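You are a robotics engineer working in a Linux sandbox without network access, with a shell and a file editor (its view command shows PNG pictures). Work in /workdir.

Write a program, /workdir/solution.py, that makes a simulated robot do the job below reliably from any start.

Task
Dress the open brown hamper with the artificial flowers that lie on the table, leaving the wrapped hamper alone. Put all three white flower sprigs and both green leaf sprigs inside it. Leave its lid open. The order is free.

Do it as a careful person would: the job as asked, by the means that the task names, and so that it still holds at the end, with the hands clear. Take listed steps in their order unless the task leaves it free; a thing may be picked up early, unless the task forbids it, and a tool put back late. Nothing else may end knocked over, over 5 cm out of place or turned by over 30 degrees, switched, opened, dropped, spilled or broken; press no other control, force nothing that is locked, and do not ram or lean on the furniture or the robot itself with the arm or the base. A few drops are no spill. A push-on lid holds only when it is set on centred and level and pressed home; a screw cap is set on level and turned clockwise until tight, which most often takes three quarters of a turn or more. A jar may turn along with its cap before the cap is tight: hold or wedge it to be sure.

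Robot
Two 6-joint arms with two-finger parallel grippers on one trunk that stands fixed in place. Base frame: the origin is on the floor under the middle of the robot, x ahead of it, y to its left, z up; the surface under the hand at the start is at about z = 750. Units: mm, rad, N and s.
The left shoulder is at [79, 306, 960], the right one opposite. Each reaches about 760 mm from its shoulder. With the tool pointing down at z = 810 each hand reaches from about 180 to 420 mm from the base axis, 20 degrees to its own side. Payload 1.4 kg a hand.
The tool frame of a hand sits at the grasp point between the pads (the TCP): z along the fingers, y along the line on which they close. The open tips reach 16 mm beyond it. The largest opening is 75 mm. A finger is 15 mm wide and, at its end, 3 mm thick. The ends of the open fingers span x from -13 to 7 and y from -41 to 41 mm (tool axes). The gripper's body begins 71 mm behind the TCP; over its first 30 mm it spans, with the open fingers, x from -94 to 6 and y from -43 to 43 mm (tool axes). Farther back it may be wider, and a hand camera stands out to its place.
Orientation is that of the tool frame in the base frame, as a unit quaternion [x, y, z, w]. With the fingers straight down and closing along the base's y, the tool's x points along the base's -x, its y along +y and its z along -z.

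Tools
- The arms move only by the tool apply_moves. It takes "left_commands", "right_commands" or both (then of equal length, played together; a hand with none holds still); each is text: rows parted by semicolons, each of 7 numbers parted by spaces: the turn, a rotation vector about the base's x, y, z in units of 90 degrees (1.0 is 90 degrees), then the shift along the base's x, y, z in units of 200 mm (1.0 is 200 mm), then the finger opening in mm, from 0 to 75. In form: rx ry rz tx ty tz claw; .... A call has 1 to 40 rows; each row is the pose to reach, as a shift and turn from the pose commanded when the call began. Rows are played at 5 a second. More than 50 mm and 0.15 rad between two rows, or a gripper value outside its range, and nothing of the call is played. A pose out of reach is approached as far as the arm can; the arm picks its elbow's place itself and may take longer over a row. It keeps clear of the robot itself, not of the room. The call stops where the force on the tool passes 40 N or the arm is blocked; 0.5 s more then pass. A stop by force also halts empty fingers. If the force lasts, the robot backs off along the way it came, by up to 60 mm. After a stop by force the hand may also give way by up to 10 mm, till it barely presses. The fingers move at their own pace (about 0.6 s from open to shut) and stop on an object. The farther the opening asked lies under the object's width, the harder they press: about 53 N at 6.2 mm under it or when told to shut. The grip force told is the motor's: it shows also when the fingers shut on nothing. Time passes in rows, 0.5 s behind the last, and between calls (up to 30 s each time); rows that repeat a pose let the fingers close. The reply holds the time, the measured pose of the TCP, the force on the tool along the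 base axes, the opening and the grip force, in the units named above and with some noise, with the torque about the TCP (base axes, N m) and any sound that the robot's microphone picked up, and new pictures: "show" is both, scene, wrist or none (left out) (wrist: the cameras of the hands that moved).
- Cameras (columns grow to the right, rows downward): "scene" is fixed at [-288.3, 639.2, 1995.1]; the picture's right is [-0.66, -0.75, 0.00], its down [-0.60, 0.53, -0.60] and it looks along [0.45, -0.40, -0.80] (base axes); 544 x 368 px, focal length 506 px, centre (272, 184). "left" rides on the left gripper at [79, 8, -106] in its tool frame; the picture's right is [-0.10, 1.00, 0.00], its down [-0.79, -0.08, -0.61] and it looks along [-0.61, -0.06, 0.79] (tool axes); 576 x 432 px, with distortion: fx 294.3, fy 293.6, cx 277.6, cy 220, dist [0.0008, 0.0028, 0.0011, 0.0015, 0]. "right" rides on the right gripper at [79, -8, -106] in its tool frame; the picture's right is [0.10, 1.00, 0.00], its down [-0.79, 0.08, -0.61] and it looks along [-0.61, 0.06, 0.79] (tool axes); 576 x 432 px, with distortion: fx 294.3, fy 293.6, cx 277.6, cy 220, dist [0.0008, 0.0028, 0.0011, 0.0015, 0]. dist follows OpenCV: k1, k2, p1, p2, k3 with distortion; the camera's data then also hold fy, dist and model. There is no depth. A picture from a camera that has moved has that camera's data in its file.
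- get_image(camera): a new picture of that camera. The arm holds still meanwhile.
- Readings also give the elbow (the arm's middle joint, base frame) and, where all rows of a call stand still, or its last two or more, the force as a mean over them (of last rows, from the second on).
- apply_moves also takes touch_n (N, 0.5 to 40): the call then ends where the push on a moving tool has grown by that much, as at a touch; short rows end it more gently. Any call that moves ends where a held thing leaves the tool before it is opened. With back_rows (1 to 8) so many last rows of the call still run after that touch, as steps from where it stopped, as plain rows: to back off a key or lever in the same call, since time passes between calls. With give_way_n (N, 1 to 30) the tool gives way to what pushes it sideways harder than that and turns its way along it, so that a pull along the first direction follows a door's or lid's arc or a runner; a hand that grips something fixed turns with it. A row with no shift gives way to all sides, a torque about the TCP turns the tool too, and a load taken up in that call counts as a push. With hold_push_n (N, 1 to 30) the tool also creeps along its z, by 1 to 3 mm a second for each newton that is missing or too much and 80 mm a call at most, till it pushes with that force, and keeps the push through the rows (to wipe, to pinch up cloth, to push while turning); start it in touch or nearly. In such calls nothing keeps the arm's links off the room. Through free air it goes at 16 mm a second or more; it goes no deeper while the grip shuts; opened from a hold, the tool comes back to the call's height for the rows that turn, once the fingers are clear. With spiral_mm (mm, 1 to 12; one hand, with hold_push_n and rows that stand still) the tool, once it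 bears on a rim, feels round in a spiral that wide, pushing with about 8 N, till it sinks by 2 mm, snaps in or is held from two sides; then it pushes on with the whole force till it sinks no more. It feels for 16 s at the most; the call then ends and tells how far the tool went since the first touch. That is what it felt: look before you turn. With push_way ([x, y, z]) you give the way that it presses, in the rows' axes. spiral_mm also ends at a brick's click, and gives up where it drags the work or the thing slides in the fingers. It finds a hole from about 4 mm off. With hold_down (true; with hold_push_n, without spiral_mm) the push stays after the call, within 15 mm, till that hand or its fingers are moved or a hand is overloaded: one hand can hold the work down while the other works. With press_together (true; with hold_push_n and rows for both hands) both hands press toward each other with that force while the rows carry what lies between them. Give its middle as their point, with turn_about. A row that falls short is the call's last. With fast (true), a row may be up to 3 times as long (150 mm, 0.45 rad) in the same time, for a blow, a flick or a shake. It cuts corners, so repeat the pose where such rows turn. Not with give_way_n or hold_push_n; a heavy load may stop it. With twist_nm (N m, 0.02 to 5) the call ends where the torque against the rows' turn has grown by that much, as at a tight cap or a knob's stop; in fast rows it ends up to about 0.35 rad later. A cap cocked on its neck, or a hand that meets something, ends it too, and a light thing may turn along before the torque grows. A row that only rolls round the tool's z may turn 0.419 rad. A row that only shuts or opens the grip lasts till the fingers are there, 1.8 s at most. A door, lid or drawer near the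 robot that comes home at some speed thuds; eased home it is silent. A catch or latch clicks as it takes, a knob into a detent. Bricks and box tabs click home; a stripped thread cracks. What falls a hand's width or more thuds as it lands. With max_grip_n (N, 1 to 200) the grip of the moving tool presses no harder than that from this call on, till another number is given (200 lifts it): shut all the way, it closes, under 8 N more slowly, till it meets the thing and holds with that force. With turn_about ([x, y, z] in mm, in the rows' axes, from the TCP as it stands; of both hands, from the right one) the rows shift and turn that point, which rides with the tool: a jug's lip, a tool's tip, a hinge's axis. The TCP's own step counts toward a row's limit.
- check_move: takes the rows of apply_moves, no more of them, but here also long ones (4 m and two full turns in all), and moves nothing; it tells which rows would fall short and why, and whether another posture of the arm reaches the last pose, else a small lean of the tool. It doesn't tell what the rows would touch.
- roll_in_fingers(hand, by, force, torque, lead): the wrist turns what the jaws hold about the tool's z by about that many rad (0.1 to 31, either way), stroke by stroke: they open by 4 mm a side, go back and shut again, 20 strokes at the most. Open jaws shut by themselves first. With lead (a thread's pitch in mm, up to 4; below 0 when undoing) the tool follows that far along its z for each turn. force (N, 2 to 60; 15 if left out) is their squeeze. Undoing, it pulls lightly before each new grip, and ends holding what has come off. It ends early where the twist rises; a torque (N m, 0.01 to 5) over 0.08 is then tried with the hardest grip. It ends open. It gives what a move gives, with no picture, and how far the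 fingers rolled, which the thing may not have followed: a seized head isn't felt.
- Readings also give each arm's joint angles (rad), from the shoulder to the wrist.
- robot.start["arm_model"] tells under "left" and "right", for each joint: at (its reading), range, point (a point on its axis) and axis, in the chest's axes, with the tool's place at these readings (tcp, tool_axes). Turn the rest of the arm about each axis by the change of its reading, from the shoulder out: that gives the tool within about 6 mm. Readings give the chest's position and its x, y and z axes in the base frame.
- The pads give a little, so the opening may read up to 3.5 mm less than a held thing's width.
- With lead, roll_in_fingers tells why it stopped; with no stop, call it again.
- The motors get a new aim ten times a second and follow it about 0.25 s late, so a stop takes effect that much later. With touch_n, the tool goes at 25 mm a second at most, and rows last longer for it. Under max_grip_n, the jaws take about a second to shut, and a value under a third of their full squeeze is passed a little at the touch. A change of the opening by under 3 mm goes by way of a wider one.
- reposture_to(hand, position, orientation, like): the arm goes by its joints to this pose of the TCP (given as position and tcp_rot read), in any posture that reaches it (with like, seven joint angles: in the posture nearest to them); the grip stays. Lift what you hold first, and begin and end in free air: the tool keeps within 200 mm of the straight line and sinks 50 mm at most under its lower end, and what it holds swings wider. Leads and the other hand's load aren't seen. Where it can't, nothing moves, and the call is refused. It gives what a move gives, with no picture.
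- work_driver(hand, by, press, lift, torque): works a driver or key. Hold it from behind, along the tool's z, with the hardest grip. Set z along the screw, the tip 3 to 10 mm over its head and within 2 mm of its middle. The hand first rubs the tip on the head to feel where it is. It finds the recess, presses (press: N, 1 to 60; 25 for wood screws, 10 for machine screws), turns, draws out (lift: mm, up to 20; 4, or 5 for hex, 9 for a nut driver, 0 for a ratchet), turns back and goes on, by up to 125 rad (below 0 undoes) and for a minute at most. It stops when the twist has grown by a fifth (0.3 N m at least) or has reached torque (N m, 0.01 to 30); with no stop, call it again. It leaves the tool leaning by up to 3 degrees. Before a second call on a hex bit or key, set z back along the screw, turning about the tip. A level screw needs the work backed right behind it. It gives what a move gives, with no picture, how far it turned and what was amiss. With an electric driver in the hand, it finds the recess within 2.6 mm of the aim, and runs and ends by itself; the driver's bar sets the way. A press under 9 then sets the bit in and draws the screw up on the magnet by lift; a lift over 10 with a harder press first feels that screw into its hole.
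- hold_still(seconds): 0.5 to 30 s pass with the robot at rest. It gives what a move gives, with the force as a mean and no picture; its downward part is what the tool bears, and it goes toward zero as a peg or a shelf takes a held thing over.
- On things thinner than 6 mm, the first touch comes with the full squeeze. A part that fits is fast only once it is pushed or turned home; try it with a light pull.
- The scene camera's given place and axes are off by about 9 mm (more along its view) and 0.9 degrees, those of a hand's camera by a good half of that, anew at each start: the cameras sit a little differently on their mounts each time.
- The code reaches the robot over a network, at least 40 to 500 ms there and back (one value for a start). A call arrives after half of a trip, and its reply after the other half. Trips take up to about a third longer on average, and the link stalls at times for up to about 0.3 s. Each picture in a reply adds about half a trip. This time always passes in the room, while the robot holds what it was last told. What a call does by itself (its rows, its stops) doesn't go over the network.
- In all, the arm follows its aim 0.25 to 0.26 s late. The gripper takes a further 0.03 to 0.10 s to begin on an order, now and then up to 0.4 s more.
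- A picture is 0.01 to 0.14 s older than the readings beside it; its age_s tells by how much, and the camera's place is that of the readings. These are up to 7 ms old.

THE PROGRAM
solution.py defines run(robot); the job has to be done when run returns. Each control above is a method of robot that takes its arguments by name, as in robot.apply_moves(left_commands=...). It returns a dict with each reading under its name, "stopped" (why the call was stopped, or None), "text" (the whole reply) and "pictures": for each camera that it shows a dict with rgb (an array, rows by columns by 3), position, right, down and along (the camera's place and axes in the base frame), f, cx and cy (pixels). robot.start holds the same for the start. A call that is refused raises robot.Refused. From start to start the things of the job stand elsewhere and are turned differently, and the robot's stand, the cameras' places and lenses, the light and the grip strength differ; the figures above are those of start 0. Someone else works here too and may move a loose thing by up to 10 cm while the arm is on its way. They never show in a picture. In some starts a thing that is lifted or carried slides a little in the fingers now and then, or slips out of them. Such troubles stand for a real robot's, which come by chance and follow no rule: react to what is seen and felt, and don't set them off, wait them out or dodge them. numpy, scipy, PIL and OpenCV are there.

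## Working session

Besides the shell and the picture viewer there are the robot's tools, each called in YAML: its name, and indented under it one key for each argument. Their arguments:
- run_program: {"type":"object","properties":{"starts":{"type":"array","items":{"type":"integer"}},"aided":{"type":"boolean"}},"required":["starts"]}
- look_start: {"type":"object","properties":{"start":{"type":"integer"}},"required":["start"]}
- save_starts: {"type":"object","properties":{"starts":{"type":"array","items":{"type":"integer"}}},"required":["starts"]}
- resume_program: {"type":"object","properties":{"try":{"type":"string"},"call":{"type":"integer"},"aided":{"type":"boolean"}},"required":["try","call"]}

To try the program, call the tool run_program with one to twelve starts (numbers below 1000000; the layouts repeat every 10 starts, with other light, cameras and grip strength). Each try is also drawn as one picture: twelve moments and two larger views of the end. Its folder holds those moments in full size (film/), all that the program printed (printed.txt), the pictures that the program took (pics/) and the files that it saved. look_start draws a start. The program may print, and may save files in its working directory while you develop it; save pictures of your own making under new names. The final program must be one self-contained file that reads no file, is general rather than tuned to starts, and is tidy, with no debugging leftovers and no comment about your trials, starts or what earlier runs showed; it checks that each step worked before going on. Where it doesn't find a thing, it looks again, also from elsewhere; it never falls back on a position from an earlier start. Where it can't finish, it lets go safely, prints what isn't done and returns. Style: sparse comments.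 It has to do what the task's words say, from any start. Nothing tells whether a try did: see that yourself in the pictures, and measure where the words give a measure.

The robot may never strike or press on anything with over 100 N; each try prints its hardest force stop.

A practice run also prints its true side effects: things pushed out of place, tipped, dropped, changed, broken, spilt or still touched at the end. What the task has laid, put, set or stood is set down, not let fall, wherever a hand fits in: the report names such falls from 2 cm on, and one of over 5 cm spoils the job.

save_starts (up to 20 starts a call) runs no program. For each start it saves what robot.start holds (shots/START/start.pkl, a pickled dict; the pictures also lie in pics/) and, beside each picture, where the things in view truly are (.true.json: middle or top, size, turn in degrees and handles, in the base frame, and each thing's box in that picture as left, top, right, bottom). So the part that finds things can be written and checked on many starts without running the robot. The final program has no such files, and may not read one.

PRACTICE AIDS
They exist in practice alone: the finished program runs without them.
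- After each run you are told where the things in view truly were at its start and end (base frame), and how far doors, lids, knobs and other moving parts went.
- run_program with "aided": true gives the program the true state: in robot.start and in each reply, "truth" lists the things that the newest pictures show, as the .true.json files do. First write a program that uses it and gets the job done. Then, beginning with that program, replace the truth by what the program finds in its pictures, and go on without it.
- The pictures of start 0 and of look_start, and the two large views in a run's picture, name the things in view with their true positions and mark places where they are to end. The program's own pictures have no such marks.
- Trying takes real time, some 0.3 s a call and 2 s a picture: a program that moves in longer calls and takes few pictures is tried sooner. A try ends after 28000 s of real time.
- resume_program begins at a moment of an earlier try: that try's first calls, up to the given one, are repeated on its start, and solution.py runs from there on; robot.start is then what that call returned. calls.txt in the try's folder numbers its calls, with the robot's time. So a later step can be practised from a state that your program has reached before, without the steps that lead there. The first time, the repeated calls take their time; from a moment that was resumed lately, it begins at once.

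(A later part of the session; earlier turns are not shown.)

View /workdir/runs/015_start89/film.png

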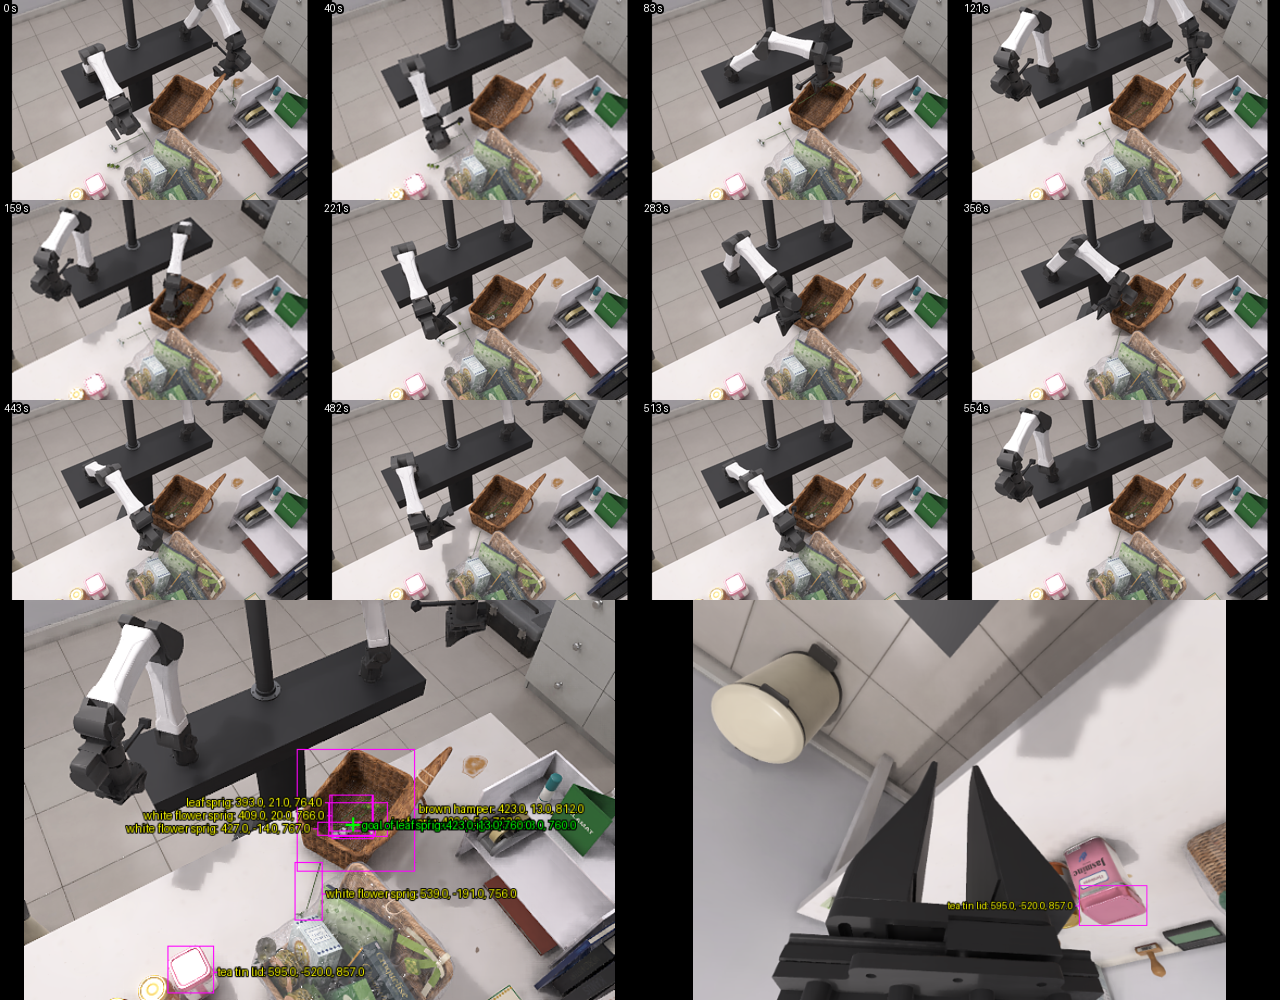

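```bash
cd /workdir/dev; wc -l p*.py; cat build.py; cat inject.py; cat p5_plan.py
```

```text
   45 p0_head.py
  105 p1_kin.py
   70 p2_hamper.py
  258 p3_view.py
  189 p4_sprig.py
  238 p5_plan.py
  493 p6_job.py
   17 picks.py
    9 pv.py
 1424 total
import sys,re,glob,os
os.chdir(os.path.dirname(os.path.abspath(__file__)))
parts=[open(f).read().strip('\n') for f in sorted(glob.glob('p[0-9]_*.py'))]
src='\n\n\n'.join(parts)+'\n'
if 'final' in sys.argv:
    src=''.join(l for l in src.splitlines(True) if not l.lstrip().startswith('say('))
else:
    src+=open('devtail.py').read()
compile(src,'s','exec')
open('../solution.py','w').write(src)
print(len(src.splitlines()),'lines')
_carry = Job.carry
def _faulty(self, hand, goal, hold, show='none'):
    n = self.n_carry = getattr(self, 'n_carry', 0) + 1
    if n in (1, 5):
        a = self.arms; start = a.posture(hand)
        if n == 5:
            path = plan_path(self.space, hand, start, goal, 0, load_balls(*hold))
            path = spaced(hand, np.vstack([start, path]), 24)
            a.follow(hand, path[1:max(2, int(len(path) * .3))], 0)
        a.grip(hand, 15); a.grip(hand, 0); say('INJECTED drop', a.tip(hand)); print('test drop at', a.tip(hand))
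        return self.check_held(hand)
    _carry(self, hand, goal, hold, show)
Job.carry = _faulty
# ---------------------------------------------------------------- planning

GRASP_OPENING, RELEASE_OPENING, LOOK_OPENING = 30., 18., 4.
HIGH_HOVER, LOW_HOVER = 85., 28.
CROWDED = .75
MAP_CORNER, MAP_STEP, MAP_SIZE = np.array([-200., -1000.]), 5., (400, 260)


def search(cost, lo, hi, first, rounds, each, seeds=None):
    """Minimise a cost over a box by sampling, then by ever finer sampling round the best."""
    lo, hi = np.array(lo, float), np.array(hi, float)
    X = RNG.uniform(lo, hi, (first, len(lo)))
    if seeds is not None:
        X = np.vstack([np.clip(seeds, lo, hi), X])
    c = cost(X)
    for done in np.arange(rounds) / rounds:
        best = np.argsort(c)[:int(40 - 30 * done)]
        X, c = X[best], c[best]
        parents = X[(RNG.random(each) ** 2 * len(X)).astype(int)]
        step = RNG.normal(size=parents.shape) * (RNG.random(parents.shape) < max(.3, 2 / len(lo)))
        new = np.clip(parents + step * (hi - lo) * .14 * .1 ** done, lo, hi)
        X, c = np.vstack([X, new]), np.r_[c, cost(new)]
    return X[np.argmin(c)], c.min()


def load_balls(back, front, pitch, head_ahead):
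    """Balls along a held sprig that reaches from back to front, counted from the tips along the heading."""
    back, front, pitch, head_ahead = np.broadcast_arrays(back, front, pitch, head_ahead)
    tail, head = np.where(head_ahead, back + 3, front - 3), np.where(head_ahead, front - 15, back + 15)
    s = tail[..., None] + (head - tail)[..., None] * np.linspace(0, 1, 8)
    c, n = np.cos(pitch)[..., None], np.sin(pitch)[..., None]
    return np.stack(np.broadcast_arrays(-s * c, 0 * s, 12 + s * n, np.array([0] * 6 + [5, 12]), 24), -1)


class Space:
    """What is known about the room round the arms, and what it costs to be somewhere in it."""

    def __init__(self, calibration):
        self.calibration = calibration
        self.caution = 1.
        self.berth = 30.  # kept from the hamper, on top of the clearance, till a hand has seen it
        self.free = np.zeros(MAP_SIZE, np.uint8)
        self.mark_free(np.array([[240, -620], [240, 620]]))

    @property
    def hamper(self):
        return self.calibration['hamper']

    def mark_free(self, points):
        """The space over these points, and from there back to the robot, is taken to hold nothing else."""
        points = np.vstack([points[:, :2] + shift for shift in ([0, 0], [-40, 45], [-40, -45])])
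        outline = np.vstack([points, points * [0, 1] - [200, 0], points * [0, .5] - [200, 0]])
        cells = np.round((outline - MAP_CORNER) / MAP_STEP).astype(np.int32)
        cv2.fillConvexPoly(self.free, cv2.convexHull(cells), 1)
        self.beyond = MAP_STEP * (cv2.distanceTransform(1 - self.free, cv2.DIST_L2, 5)
                                  - cv2.distanceTransform(self.free, cv2.DIST_L2, 5))

    def judge(self, hand, q, opening, load=None, lowest=None):
        """For each posture: crowding (0: all the clearance wanted, 1: touching), a cost, and how far it
        reaches into space that isn't known to be free."""
        tool = hand_balls(opening)
        bulky = tool[:, 2] < -50
        if load is not None:
            tool = np.concatenate([np.broadcast_to(tool, load.shape[:-2] + tool.shape), load], -2)
        C, radius, wanted = arm_balls(hand, q, tool)
        z = C[..., 2]
        d = np.minimum(robot_distance(hand, q, C, tool.shape[-2]), hamper_distance(self.hamper, C) - self.berth)
        d = np.where(np.pad(bulky, (0, len(radius) - len(bulky))), np.minimum(d, z - TABLE - FLOOR), d)
        if lowest is not None:
            d = np.minimum(d, z - lowest)
        room = joint_room(q - self.calibration[hand])
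        crowding = np.maximum(np.maximum(1 - (d - radius) / wanted, 0).max(-1), (room < .05) * (1.5 - 10 * room))
        cost = 6 * crowding ** 2 + 20 * np.maximum(crowding - .55, 0) + ramp(room, .15, .05)
        cell = np.clip(((C[..., :2] - MAP_CORNER) / MAP_STEP).astype(int), 0, np.array(MAP_SIZE[::-1]) - 1)
        beyond = np.maximum(self.beyond[cell[..., 1], cell[..., 0]] + radius + 8, 0) * ramp(z - radius, 1130, 1080)
        of_hand, of_arm = (part.max(-1) for part in np.split(beyond, [tool.shape[-2]], -1))
        depth = np.maximum(of_hand, of_arm)
        return crowding, cost + self.caution * (of_hand / 60 + of_arm / 25 + (depth / 130) ** 2), depth

    def judge_stroke(self, hand, Q, opening, load=None):
        """The same for strokes of several postures each; those out of reach are not looked at further."""
        room = joint_room(Q - self.calibration[hand]).min(1)
        crowding, cost = 5 - room, 300 - 100 * room
        ok = room > .05
        if ok.any():
            if load is not None and load.ndim == 3:
                load = load[ok, None]
            crowding[ok], cost[ok], _ = (value.max(1) for value in self.judge(hand, Q[ok], opening, load))
        return crowding, cost


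def stroke(hand, tip, R, heights, lean):
    """Postures with the tips at these heights over a spot; on the way up the tool may lean for reach."""
    out = unit((tip - ROOT[hand]) * [1, 1, 0])
    Q = []
    for height in heights:
        share = lean[:, None] * (height / heights[-1]) ** 2
        turn = Rot.from_rotvec(np.cross(out, UP) * share).as_matrix()
        Q.append(tip_posture(hand, tip + UP * height, turn @ R))
    return np.stack(Q, 1)


PICK_HEIGHTS = (0., LOW_HOVER, 55., HIGH_HOVER)
PLACE_HEIGHTS = (0., 30., 60., 85., 110., 135., 165.)
PICK_LO, PICK_HI = [0, 0, -.3, -.55, 0], [1, 1.999, .8, .55, .2]
PLACE_LO, PLACE_HI = [-45, -45, -.55, 0, -.35, -.7, 0], [45, 45, .55, 1.999, .35, .7, .4]


def pick_options(space, hand, sprig, X):
    """X: place along the stem, which way the hand faces, pitch, roll and lean."""
    s = sprig.grips[np.minimum((X[:, 0] * len(sprig.grips)).astype(int), len(sprig.grips) - 1)]
    flipped, pitch, roll = X[:, 1] >= 1, X[:, 2], X[:, 3]
    tip = sprig.at(s) + UP * 7 * np.abs(np.sin(pitch))[:, None]
    Q = stroke(hand, tip, tool_axes(sprig.angle + np.pi * flipped, pitch, roll), PICK_HEIGHTS, X[:, 4])
    crowding, cost = space.judge_stroke(hand, Q, GRASP_OPENING)
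    back, front = np.where(flipped, s - sprig.head, sprig.tail - s), np.where(flipped, s - sprig.tail, sprig.head - s)
    cost += (pitch / .45) ** 2 + (roll / .2) ** 2 + (X[:, 4] / .3) ** 2 + ((back + front) / 110) ** 2
    return dict(Q=Q, crowding=crowding, cost=cost, tip=tip, hold=np.stack([back, front, pitch, ~flipped], -1))


def place_options(space, hand, hold, X, laid=()):
    """X: the sprig's middle and its turn in the hamper, which way the hand faces, slope, roll and lean."""
    back, front, pitch, head_ahead = hold.T
    yaw = space.hamper[2] + np.pi / 2 + X[:, 2] + np.pi * (X[:, 3] >= 1)
    slope, roll = X[:, 4], X[:, 5]
    tip = from_hamper(space.hamper, np.c_[X[:, :2], np.full(len(X), FLOOR)])
    tip -= heading(yaw) * ((back + front) / 2)[:, None]
    lift = np.maximum(-slope * front, -slope * back)
    tip[:, 2] += lift + 7 * np.abs(np.sin(pitch))
    Q = stroke(hand, tip, tool_axes(yaw, pitch + slope, roll), PLACE_HEIGHTS, X[:, 6])
    crowding, cost = space.judge_stroke(hand, Q, RELEASE_OPENING, load_balls(back, front, pitch, head_ahead > 0))
    cost += (lift / 12) ** 2 + (roll / .5) ** 2 + (X[:, 6] / .4) ** 2
    for points in laid:
        cost += .4 * ramp(np.linalg.norm(to_hamper(space.hamper, tip)[:, None, :2] - points, axis=-1).min(1), 25, 8)
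    return dict(Q=Q, crowding=crowding, cost=cost, tip=tip, yaw=yaw)


def plan_transfer(space, sprig):
    """The hand and the pick option from which the sprig is best laid in the hamper; None for both if there is none."""
    n = len(PICK_LO)

    def judge(hand, X):
        pick = pick_options(space, hand, sprig, X[:, :n])
        place = place_options(space, hand, pick['hold'], X[:, n:])
        return np.maximum(pick['crowding'], place['crowding']), pick['cost'] + place['cost']

    def plan(hand):
        X = RNG.uniform(PICK_LO, PICK_HI, (1500, n))
        picks = X[np.argsort(pick_options(space, hand, sprig, X)['cost'])[:250]]
        seeds = np.c_[np.repeat(picks, 20, 0), RNG.uniform(PLACE_LO, PLACE_HI, (5000, len(PLACE_LO)))]
        x, cost = search(lambda X: judge(hand, X)[1], PICK_LO + PLACE_LO, PICK_HI + PLACE_HI, 1, 30, 200, seeds)
        return judge(hand, x[None])[0][0] > CROWDED, cost, hand, tuple(x[:n])

    plans = []
    for attempt in range(6):
        plans += map(plan, HANDS)
        crowded, cost, hand, x = min(plans)
        if not crowded and cost < 4 + 3 * attempt:
            break
    say('transfer', hand, sprig, np.array(x) * [100, 1, 57, 57, 57], 'cost %.1f' % cost, crowded, attempt)
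    return (None, None) if crowded else (hand, np.array(x))


def hump(values, floor=0.):
    """How far values along a path rise above the floor, leaving aside what only fades away from either end."""
    fading = np.maximum(np.minimum.accumulate(values, -1), np.minimum.accumulate(values[..., ::-1], -1)[..., ::-1])
    return (values - np.maximum(fading, floor)).max(-1)


def plan_path(space, hand, start, goal, opening, load=None):
    """Postures that lead clear of everything from start to goal, or None."""
    direct = np.linspace(start, goal, 5)
    ends = forward(hand, direct[::4])

    def judge(X, count):
        corners = direct + np.pad(X.reshape(-1, 3, 6), ((0, 0), (1, 1), (0, 0)))
        legs = np.diff(corners, axis=1)
        Q = (corners[:, :-1, None] + np.linspace(0, 1, count)[:, None] * legs[:, :, None]).reshape(len(X), -1, 6)
        crowding, cost, depth = space.judge(hand, Q, opening, load, lowest=TABLE + 40)
        if load is not None:
            cost += (np.maximum(ends['p'][:, 0].min() - forward(hand, Q)['p'][..., 0], 0) / 60) ** 2
        length = np.linalg.norm(legs * [2, 1.5, 1.5, 1, 1, .5], axis=-1)
        per_length = .6 + .15 * length + (cost + depth / 12).reshape(len(X), 4, count).mean(2)
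        return corners, crowding, depth, 2 * hump(cost) + hump(depth) / 5 + (per_length * length).sum(1)

    def detours(count):
        """Paths that first draw up and back from either end."""
        shifts = RNG.uniform([-200, -120, 0], [40, 120, 330], (count, 2, 3)) * RNG.random((count, 1, 1)) ** .5
        first, last = np.moveaxis(inverse(hand, ends['p'] + shifts, ends['R']), 1, 0)
        corners = np.stack([first, (first + last) / 2, last], 1) - direct[1:4]
        return (corners + RNG.normal(size=corners.shape) * [[.1], [.25], [.1]]).reshape(count, -1)

    best, path = np.zeros((1, 18)), None
    for count, effort in ((7, 50), (10, 120), (13, 250)):
        seeds = np.vstack([best * np.linspace(0, 1, 8)[:, None], detours(12 * effort)])
        best = search(lambda X: judge(X, count)[3], [-1.2] * 18, [1.2] * 18, 1, 36, effort, seeds)[0][None]
        corners, crowding, depth, _ = (value[0] for value in judge(best, 30))
        say('path', '%.2f %.2f %.2f' % (crowding.max(), hump(crowding), hump(depth)))
        if hump(crowding, CROWDED + .1) < .05:
            path = corners[1:]
            if hump(depth, 10) < 6 and hump(crowding, .4) < .05:
                break
    return path


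def visibility(view, camera, hamper, points, covered):
    """How well each camera (from 0 to 1) shows each point; covered marks the pixels that are of no use."""
    uv, depth = view.project(camera, points)
    clear = cv2.erode((~covered).astype(np.uint8), disc(31), borderValue=0)
    sight = camera[0][..., None, :] - points
    distance = np.linalg.norm(sight, axis=-1)
    on_table = points[:, 2] < TABLE + 50
    flat = ramp(sight[..., 2] / distance, .5, .85) * ramp(distance, 520, 330) * ~hamper_hides(hamper, camera[0], points)
    return lookup(clear, uv) * (depth > 150) * np.where(on_table, flat, ramp(distance, 650, 400))


def plan_look(space, view, start, points, worth, used):
    """A posture from which the hand's camera shows the points that are worth most, away from the used places."""
    hand = view.name
    covered = view.finger_mask(LOOK_OPENING) > 0

    def postures(X):
        out = np.arctan2(X[:, 1] - ROOT[hand][1], X[:, 0] - ROOT[hand][0])
        return tip_posture(hand, X[:, :3], tool_axes(out + X[:, 3], X[:, 4], X[:, 5]))

    def judge(Q):
        camera = view.hand_camera(Q)
        crowding, cost, _ = space.judge(hand, Q, LOOK_OPENING, lowest=TABLE + 70)
        for place in used:
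            cost += 4 * ramp(np.linalg.norm(camera[0] - place, axis=-1), 110, 30)
        gain = visibility(view, camera, space.hamper, points, covered) @ worth / worth.sum()
        return gain, 2 * cost + .3 * np.linalg.norm(Q - start, axis=-1) - 20 * gain + 100 * (crowding > .4)

    y = ROOT[hand][1]
    x, cost = search(lambda X: judge(postures(X))[1], [170, y - 450, TABLE + 90, -1.9, -.6, -.5],
                     [560, y + 450, TABLE + 300, 1.9, .6, .5], 3000, 16, 150)
    q = postures(x[None])
    return q[0], judge(q)[0][0], cost
```

```bash
cd /workdir/dev; cat p6_job.py
```

```text
# ---------------------------------------------------------------- moving

PARKED = {'left': np.array([.95, -.2, 1.95, 1.3, 0, 0]), 'right': np.array([-.95, -.2, 1.95, 1.3, 0, 0])}
BRISK, GENTLE = 24., 12.


class Trouble(Exception):
    """A step did not work out; the job goes on from a new look."""


def spaced(hand, corners, step):
    """Postures along the straight joint path through the corners, at most a step apart, slower toward the ends."""
    dense = np.vstack([np.linspace(a, b, 30, endpoint=False) for a, b in zip(corners, corners[1:])] + [corners[-1]])
    f = forward(hand, dense)
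    moved = [np.linalg.norm(np.diff(f[part], axis=0), axis=-1) for part in ('p', 'wrist')]
    turned = np.linalg.norm(np.diff(f['R'], axis=0), axis=(1, 2)) / np.sqrt(2)
    way = np.r_[0, np.cumsum(np.maximum.reduce(moved + [230 * turned]) + 1e-6)]
    count = int(way[-1] / step) + 2
    marks = np.cumsum(np.r_[.5, np.ones(count - 2), .5]) * way[-1] / (count - 1)
    return np.stack([np.interp(marks, way, joint) for joint in dense.T], 1)


class Arms:
    """Moves in true postures, which are the read ones plus the calibration's offsets."""

    def __init__(self, robot, space):
        self.robot, self.space, self.reply = robot, space, robot.start
        self.aim = {hand: self.read(hand) for hand in HANDS}
        self.opening = dict.fromkeys(HANDS, 75)
        self.parked = set()

    def read(self, hand):
        return inverse(hand, *read_pose(self.reply, hand))

    def posture(self, hand):
        return self.read(hand) + self.space.calibration[hand]

    def tip(self, hand):
        f = forward(hand, self.posture(hand))
        return f['p'] + f['R'] @ TIP

    def holding(self, hand):
        return self.opening[hand] == 0 and self.reply[hand + '_grip_width'] > .7

    def send(self, hand, postures, opening, show='none'):
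        start, poses = forward(hand, self.aim[hand]), forward(hand, postures)
        turns = Rot.from_matrix(poses['R'] @ start['R'].T).as_rotvec() / (np.pi / 2)
        rows = np.c_[turns, (poses['p'] - start['p']) / 200, np.full(len(postures), opening)]
        text = '; '.join(' '.join(f'{v:.5f}' for v in row) for row in rows)
        self.reply = self.robot.apply_moves(**{hand + '_commands': text}, show=show)
        cut_short = self.reply['stopped'] or 'out of reach' in self.reply['text']
        self.aim[hand] = self.read(hand) if cut_short else postures[-1]
        self.opening[hand] = opening
        self.parked.discard(hand)
        return not cut_short

    def follow(self, hand, postures, opening, step=BRISK, trust=.4, show='none'):
        """Go through the postures. The soft arm trails its aim; trust is the share of that lag made up for."""
        self.aim[hand] = self.aim[hand] + trust * (self.read(hand) - self.aim[hand])
        path = spaced(hand, np.vstack([self.aim[hand], postures - self.space.calibration[hand]]), step)
        if show != 'none':
            path = np.vstack([path, path[-1]])
        parts = np.array_split(path, len(path) // 28 + 1)
        return all(self.send(hand, part, opening, show if part is parts[-1] else 'none') for part in parts)

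    def grip(self, hand, opening):
        for _ in range(2):
            if self.send(hand, np.tile(self.aim[hand], (3, 1)), opening):
                break

    def ease(self, hand, depth=0.):
        """Stop pressing, but for an aim that much below where the hand is."""
        p, R = read_pose(self.reply, hand)
        self.send(hand, inverse(hand, p - depth * UP, R)[None], self.opening[hand])

    def release(self, hand):
        self.ease(hand)
        self.grip(hand, RELEASE_OPENING)

    def lag(self, hand):
        return forward(hand, self.read(hand))['p'] - forward(hand, self.aim[hand])['p']

    def travel(self, hand, goal, opening, load=None, show='none'):
        """Go to a posture by a clear path, with the other arm out of the way."""
        if goal is not PARKED[hand]:
            self.park(other_hand(hand))
        start = self.posture(hand)
        path = plan_path(self.space, hand, start, goal, opening, load)
        if path is None:
            raise Trouble(f'no clear path for the {hand} arm')
        arrived = self.follow(hand, path, opening, show=show)
        if load is not None and not self.holding(hand):
            return
        if not arrived or np.linalg.norm(self.lag(hand)) > 30:
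            self.space.caution = 2.
            self.retreat(hand, np.vstack([start, path]), opening)
            raise Trouble(f'the {hand} arm met something')

    def retreat(self, hand, path, opening):
        """Go back to the beginning of a path from somewhere on it."""
        path = spaced(hand, path, GENTLE)
        here = np.argmin(np.linalg.norm(path - self.posture(hand), axis=1))
        self.follow(hand, path[here::-1], opening, GENTLE)

    def park(self, hand):
        if hand not in self.parked:
            self.travel(hand, PARKED[hand], RELEASE_OPENING)
            self.parked.add(hand)


# ---------------------------------------------------------------- the job

TABLE_SPOTS = np.array([[x, y, TABLE] for x in range(200, 740, 55) for y in range(-660, 661, 55)], float)


def finger_offset(view, opening):
    """How far along the tool's y the camera shows the light gap between the dark fingers."""
    y, z = np.meshgrid(np.arange(-60, 60.1, .5), np.arange(-2, 11, 2.))
    uv, _ = view.project(view.mount, np.dstack([np.full(y.shape, 4.), y, z]))
    colour = np.log(lookup(view.image, uv) + 1)
    light = (colour.max(-1) + np.ptp(colour, axis=-1)).mean(0)
    offsets, edge, band = np.arange(-14, 14.1, .5), opening / 2 - 1, np.arange(.5, 3.1, .5)
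    inside, outside = (np.interp(offsets[:, None] + np.r_[reach, -reach], y[0], light).sum(1)
                       for reach in (edge - band, edge + band))
    return offsets[np.argmax(inside - outside)]


class Job:
    """Keeps the sprigs seen on the table, those laid in the hamper, and the table spots still to be looked at."""

    def __init__(self, robot):
        views = [View(robot.start, name) for name in CAMERAS]
        self.views = {view.name: view for view in views}
        self.calibration = Calibration(views)
        self.space = Space(self.calibration)
        self.arms = Arms(robot, self.space)
        self.sprigs, self.awkward, self.laid, self.used, self.surveyed = [], [], [], [], set()
        self.unseen, self.suspected = np.ones(len(TABLE_SPOTS), bool), np.zeros(len(TABLE_SPOTS), bool)
        self.likely = np.ones(len(TABLE_SPOTS))
        for hand in HANDS:
            self.space.mark_free(self.arms.tip(hand) + 45 * heading(np.arange(8) * np.pi / 4))

    def locate_hamper(self):
        views = list(self.views.values())
        pose, score = self.calibration.locate(views)
        self.calibration.restart_at(pose)
        say('locate', pose, score)
        return score > .08 and self.calibration.follow(views) > .5

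    def peer_inward(self):
        """Raise both hands where they stand, and turn their cameras toward the middle of the table."""
        for hand, yaw in zip(HANDS, (-1., 1.)):
            axes = tool_axes(np.array([0, yaw]), np.zeros(2), np.zeros(2))
            postures = tip_posture(hand, self.arms.tip(hand) + 90 * UP, axes)
            self.arms.follow(hand, postures, LOOK_OPENING, GENTLE, show='both')
            self.new_views()

    def take_stock(self):
        """Find the hamper, and the sprigs that are in view."""
        if not self.locate_hamper():
            self.peer_inward()
            if not self.locate_hamper():
                raise Trouble('the open hamper is not to be seen')
        self.space.mark_free(from_hamper(self.space.hamper, HULL))
        x, y, _ = np.abs(TABLE_SPOTS - [self.space.hamper[0], 0, 0]).T
        self.likely = .1 + ramp(x, 220, 110) * ramp(y, 650, 450)
        for hand in HANDS:
            self.note_sprigs(self.views[hand])

    def new_views(self):
        reply = self.arms.reply
        views = [View(reply, name) for name in CAMERAS if name in reply['pictures']]
        self.views.update({view.name: view for view in views})
        return views

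    def fit_hamper(self, views):
        """Tells whether the views show the hamper, and where it was thought to be."""
        before = self.space.hamper.copy()
        share = self.calibration.follow(views) if views[0].name == 'scene' else self.calibration.refine(views)
        self.space.mark_free(from_hamper(self.space.hamper, HULL))
        say('hamper', self.space.hamper * [1, 1, 57.3], 'share %.2f' % share, [np.degrees(self.calibration[h]) for h in HANDS])
        moved = (np.abs(self.space.hamper - before) > [25, 25, .12]).any()
        if moved and self.laid:
            self.suspect(before)
        return share > .35 and not moved

    def note_sprigs(self, view):
        """Bring the list of the sprigs on the table up to date with a picture."""
        camera = self.calibration.camera(view)
        top = TopView(view, camera, TABLE)

        def sight(points):
            return visibility(view, camera, self.space.hamper, points, view.hidden)

        found = [sprig for sprig in find_sprigs(top)
                 if not in_hamper(self.space.hamper, sprig.at(np.median(sprig.grips)))]
        green = top.places[top.stem & top.bright][::4]
        green = green[~hamper_hides(self.space.hamper, camera[0], green) & ~in_hamper(self.space.hamper, green)]
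        glimpsed = (np.linalg.norm(TABLE_SPOTS[:, None] - green, axis=-1) < 50).sum(1) > 15
        self.likely[glimpsed] = 6
        self.unseen &= (sight(TABLE_SPOTS) < np.where(glimpsed, .8, .4)) & ~in_hamper(self.space.hamper, TABLE_SPOTS)
        self.suspected &= self.unseen
        earlier, self.sprigs = self.sprigs, list(found)
        for old in earlier:
            if any(old.distance(new.points()).min() < 18 and abs(np.sin(new.angle - old.angle)) < .2 for new in found):
                continue
            if (sight(old.at(np.linspace(old.tail, old.neck, 8))) > .4).mean() < .6:
                self.sprigs.append(old)
            else:
                self.suspect(old.origin)
        for new in found:
            self.space.mark_free(new.points())
            self.likely[new.distance(TABLE_SPOTS) < 90] = 6
        say('found', found)
        return found

    def suspect(self, point):
        """A sprig may have come to lie anywhere near this point."""
        near = np.linalg.norm(TABLE_SPOTS[:, :2] - point[:2], axis=1) < 170
        self.unseen[near], self.suspected[near], self.likely[near] = True, True, 6

    def look(self, points, worth, hands=HANDS):
        """Show the points to whichever hand's camera sees them best; None if none does."""
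        plans = {hand: plan_look(self.space, self.views[hand], self.arms.posture(hand), points, worth, self.used)
                 for hand in hands}
        hand = min(plans, key=lambda hand: plans[hand][2])
        posture, gain, cost = plans[hand]
        say('look', hand, 'gain %.2f cost %.1f' % (gain, cost))
        if gain < .02 or cost > 60:
            return None
        self.arms.travel(hand, posture, LOOK_OPENING, show='both')
        self.fit_hamper(self.new_views())
        self.used.append(self.calibration.camera(self.views[hand])[0])
        return self.note_sprigs(self.views[hand])

    def survey_hamper(self, hand):
        """A look at the whole hamper also tells where this arm truly is."""
        if hand not in self.surveyed:
            outline = from_hamper(self.space.hamper, HULL[HULL[:, 2] > 100])
            self.look(outline, np.ones(len(outline)), [hand])
            self.surveyed.add(hand)
            self.space.berth = 0.

    def uppermost(self):
        """The sprigs whose stems lie freest of the others, the one nearest to the arm at work first."""
        def gap(sprig):
            stem = sprig.at(np.linspace(sprig.tail, sprig.neck, 20))
            return min([other.distance(stem).min() for other in self.sprigs if other is not sprig] + [8])

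        def way(sprig):
            failures = sum(sprig.distance(point) < 20 for point in self.awkward)
            return failures, min(np.linalg.norm(self.arms.tip(hand) - sprig.origin) + 500 * (hand in self.arms.parked)
                                 for hand in HANDS)

        return sorted((sprig for sprig in self.sprigs if gap(sprig) > max(map(gap, self.sprigs)) - 1), key=way)

    def look_at(self, target):
        """Look at a sprig and, as far as it goes, at its neighbours."""
        points, worth = [], []
        for sprig in self.sprigs:
            margin = 20 if sprig.whole else 60
            line = sprig.at(np.linspace(sprig.tail - margin, sprig.head + margin, 9))
            points += [line + side * heading(sprig.angle + np.pi / 2) for side in (-25, 0, 25)]
            worth += [1 if sprig is target else .15 * (target.distance(line).min() < 100)] * 27
        self.survey_hamper(HANDS[int(target.origin[1] < self.space.hamper[1])])
        return self.look(np.vstack(points), np.array(worth))

    def find_next(self):
        """Look until a sprig that can be taken is in full view; None if the table shows no more."""
        self.used = []
        doubts, sweeps = 0, 0
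        for _ in range(24):
            if self.sprigs:
                target = self.uppermost()[0]
                found = self.look_at(target)
                if found is None:
                    self.sprigs.remove(target)
            else:
                missing = len(self.laid) < SPRIG_COUNT
                worth = (self.unseen if missing else self.suspected) * self.likely
                found = self.look(TABLE_SPOTS, worth) if worth.any() else None
                if found is None:
                    sweeps += 1
                    if sweeps > missing:
                        return None
                    self.unseen[:] = True
            shown = [sprig for sprig in self.uppermost() if sprig in (found or [])]
            doubts += len(shown) > 0
            for sprig in sorted(shown, key=lambda sprig: not sprig.whole):
                if sprig.whole or doubts > 3:
                    return sprig if sprig.whole else replace(sprig, head=max(sprig.head, sprig.neck + 45))
        return None

    def pick(self, hand, sprig, x):
        """Take the sprig by its stem; returns how it is held."""
        arms = self.arms
        opening = np.clip(2 * sprig.room - 14, 16, GRASP_OPENING)

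        def plan():
            option = pick_options(self.space, hand, sprig, x[None])
            if option['crowding'][0] > CROWDED + .1:
                raise Trouble('no room for the hand at the sprig')
            return option['Q'][0], option['hold'][0], option['tip'][0]

        def seen_again(tolerance):
            self.fit_hamper(self.new_views())
            view = self.views[hand]
            again = match_sprig(sprig, TopView(view, self.calibration.camera(view), TABLE), spot, tolerance)
            say('again', again and (again.origin - sprig.origin, round(np.degrees(again.angle - sprig.angle))))
            if again is None:
                self.note_sprigs(view)
                self.suspect(spot)
                raise Trouble('the sprig is not where it was')
            return again

        Q, hold, spot = plan()
        arms.travel(hand, Q[-1], 50, show='both')
        sprig = seen_again(25)
        Q, hold, spot = plan()
        try:
            arms.follow(hand, Q[:0:-1], opening, GENTLE, show='wrist')
            sprig = seen_again(12)
            side = forward(hand, Q[0])['R'][:, 1] * [1, 1, 0]
            offset = finger_offset(self.views[hand], opening)
            sprig = replace(sprig, origin=sprig.origin - offset * side)
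            Q, hold, spot = plan()
            say('low', arms.tip(hand) - spot, 'offset', offset)
            self.pinch(hand, spot, forward(hand, Q[0])['R'], opening)
        except Trouble:
            arms.grip(hand, opening)
            arms.follow(hand, Q[2:], opening, GENTLE, trust=0)
            raise
        arms.follow(hand, Q[1:], 0, GENTLE, trust=0)
        if not arms.holding(hand):
            arms.follow(hand, Q[2:], opening, GENTLE)
        self.check_held(hand)
        return Q, hold

    def pinch(self, hand, spot, R, opening):
        """Go down till the fingertips bear lightly on the table, and shut them on the stem."""
        arms = self.arms
        for heights, trust in (([14, -14], 1.), ([-24], 0.)):
            arms.follow(hand, tip_posture(hand, spot + np.outer(heights, UP), R), opening, 6, trust)
            say('pressed', arms.tip(hand) - spot, arms.lag(hand), arms.reply[hand + '_ft_force'])
            if arms.reply['stopped'] or arms.lag(hand)[2] > 6:
                break
        if arms.tip(hand)[2] > TABLE + 16:
            raise Trouble('the fingers did not get down to the table')
        self.calibration.touch(hand, arms.read(hand))
        arms.ease(hand, 5 + opening / 2 * abs(R[2, 1]))
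        say('eased', arms.tip(hand) - spot, arms.reply[hand + '_ft_force'])
        arms.grip(hand, 0)
        say('grip', arms.reply[hand + '_grip_width'], arms.tip(hand) - spot)
        if not arms.holding(hand):
            raise Trouble('the fingers missed the stem')

    def carry(self, hand, goal, hold, show='none'):
        self.arms.travel(hand, goal, 0, load_balls(*hold), show)
        self.check_held(hand)

    def check_held(self, hand):
        if not self.arms.holding(hand):
            self.suspect(self.arms.tip(hand))
            raise Trouble('the sprig slipped out of the fingers')

    def hover(self, hand, hold, avoid):
        """Bring the sprig over the hamper, and plan its last way down from a look at the hamper from there."""
        x, settled = None, False

        def options(X):
            return place_options(self.space, hand, np.tile(hold, (len(X), 1)), X, avoid)

        def cost(X):
            return options(X)['cost'] + (0 if x is None else 2 * np.abs(X - x)[:, 2:4].sum(1))

        for _ in range(5):
            x, _ = search(cost, PLACE_LO, PLACE_HI, 4000, 16, 200, None if x is None else x[None])
            option = {name: value[0] for name, value in options(x[None]).items()}
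            say('place', x * [1, 1, 57, 1, 57, 57, 57], 'cost %.1f crowding %.2f' % (option['cost'], option['crowding']))
            if option['crowding'] > CROWDED + .1:
                raise Trouble('no room for the hand in the hamper')
            if settled and np.abs(option['Q'][-1] - self.arms.posture(hand)).max() < .15:
                return option
            self.carry(hand, option['Q'][-1], hold, 'both')
            settled = self.fit_hamper(self.new_views())
        raise Trouble('the hamper could not be made out')

    def place(self, hand, hold):
        """Lay the held sprig on the hamper's floor, or on the sprigs that lie there."""
        arms, avoid = self.arms, list(self.laid)
        for highest in (22, 22, 40):
            option = self.hover(hand, hold, avoid)
            Q = option['Q']
            for part in (Q[:1:-1], Q[1::-1]):
                free = arms.follow(hand, part, 0, GENTLE) and np.linalg.norm(arms.lag(hand)) < 18
                say('down', arms.tip(hand) - option['tip'], arms.lag(hand), arms.reply[hand + '_ft_force'])
                if not free:
                    break
            if arms.holding(hand) and np.linalg.norm(arms.tip(hand) - option['tip']) < highest + 6:
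                break
            arms.retreat(hand, Q[::-1], 0)
            self.check_held(hand)
            avoid += [to_hamper(self.space.hamper, option['tip'][None])[:, :2]] * 3
        else:
            raise Trouble('the hand does not get down into the hamper')
        arms.release(hand)
        arms.follow(hand, Q[1:], RELEASE_OPENING, 16, trust=0, show='wrist')
        self.new_views()
        points = option['tip'] + np.linspace(*hold[:2], 9)[:, None] * heading(option['yaw'])
        inside = to_hamper(self.space.hamper, points)
        if not self.shows_laid(hand, inside):
            self.look(points, np.ones(len(points)), [hand])
            if not self.shows_laid(hand, inside):
                self.suspect(option['tip'])
                raise Trouble('the sprig is not to be seen in the hamper')
        self.laid.append(inside[:, :2])

    def shows_laid(self, hand, inside):
        """Whether the hand's picture shows a sprig along these points of the hamper's frame."""
        points = from_hamper(self.space.hamper, inside)
        view, way = self.views[hand], points[-1] - points[0]
        floor = TopView(view, self.calibration.camera(view), TABLE + FLOOR)
        green = floor.strip(floor.green, points.mean(0), np.arctan2(way[1], way[0]), reach=90, width=40)
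        say('laid', (green.sum(0) > 1).sum())
        return (green.sum(0) > 1).sum() > 40

    def put_back(self, hand, Q, hold):
        self.carry(hand, Q[-1], hold)
        self.arms.follow(hand, Q[-2::-1], 0, GENTLE)
        self.arms.release(hand)
        self.arms.follow(hand, Q[1:], RELEASE_OPENING, GENTLE)

    def transfer(self, sprig):
        hand, x = plan_transfer(self.space, sprig)
        if hand is None:
            self.awkward.append(sprig.origin)
            raise Trouble('no hand has room to move the sprig')
        self.survey_hamper(hand)
        Q, hold = self.pick(hand, sprig, x)
        self.sprigs = [other for other in self.sprigs if other.distance(sprig.origin) > 5]
        try:
            self.place(hand, hold)
        except Trouble:
            self.suspect(sprig.origin)
            if self.arms.holding(hand):
                self.put_back(hand, Q, hold)
            raise

    def let_go(self, hand):
        """Lower a sprig that can't be taken anywhere till it rests on something, and leave it there."""
        arms = self.arms
        path = [arms.posture(hand)]
        tip, R = arms.tip(hand), forward(hand, path[0])['R']
        for height in np.arange(tip[2] - 20, TABLE - 20, -20):
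            path.append(tip_posture(hand, np.r_[tip[:2], height], R))
            if not arms.follow(hand, path[-1], 0, GENTLE, trust=0) or np.linalg.norm(arms.lag(hand)) > 16:
                break
        arms.release(hand)
        arms.follow(hand, np.array(path[::-1]), RELEASE_OPENING, GENTLE, trust=0)
        self.suspect(tip)

    def attempt(self, tries, step, *arguments):
        """Run a step till it goes well, and tell whether it did. No hand holds anything afterwards."""
        for _ in range(tries):
            try:
                step(*arguments)
                return True
            except (Trouble, self.arms.robot.Refused) as trouble:
                print(f'Step given up: {trouble}')
                for hand in filter(self.arms.holding, HANDS):
                    self.let_go(hand)
        return False

    def fill_hamper(self):
        while sprig := self.find_next():
            self.transfer(sprig)

    def work(self):
        if self.attempt(1, self.take_stock):
            self.attempt(12, self.fill_hamper)
            for hand in HANDS:
                if not self.attempt(2, self.arms.park, hand):
                    print(f'Not done: the {hand} arm is not parked')
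        if len(self.laid) < SPRIG_COUNT:
            print(f'Not done: only {len(self.laid)} of the {SPRIG_COUNT} sprigs are known to be in the hamper')
        else:
            print('Done: the sprigs are in the hamper')


def run(robot):
    Job(robot).work()
```

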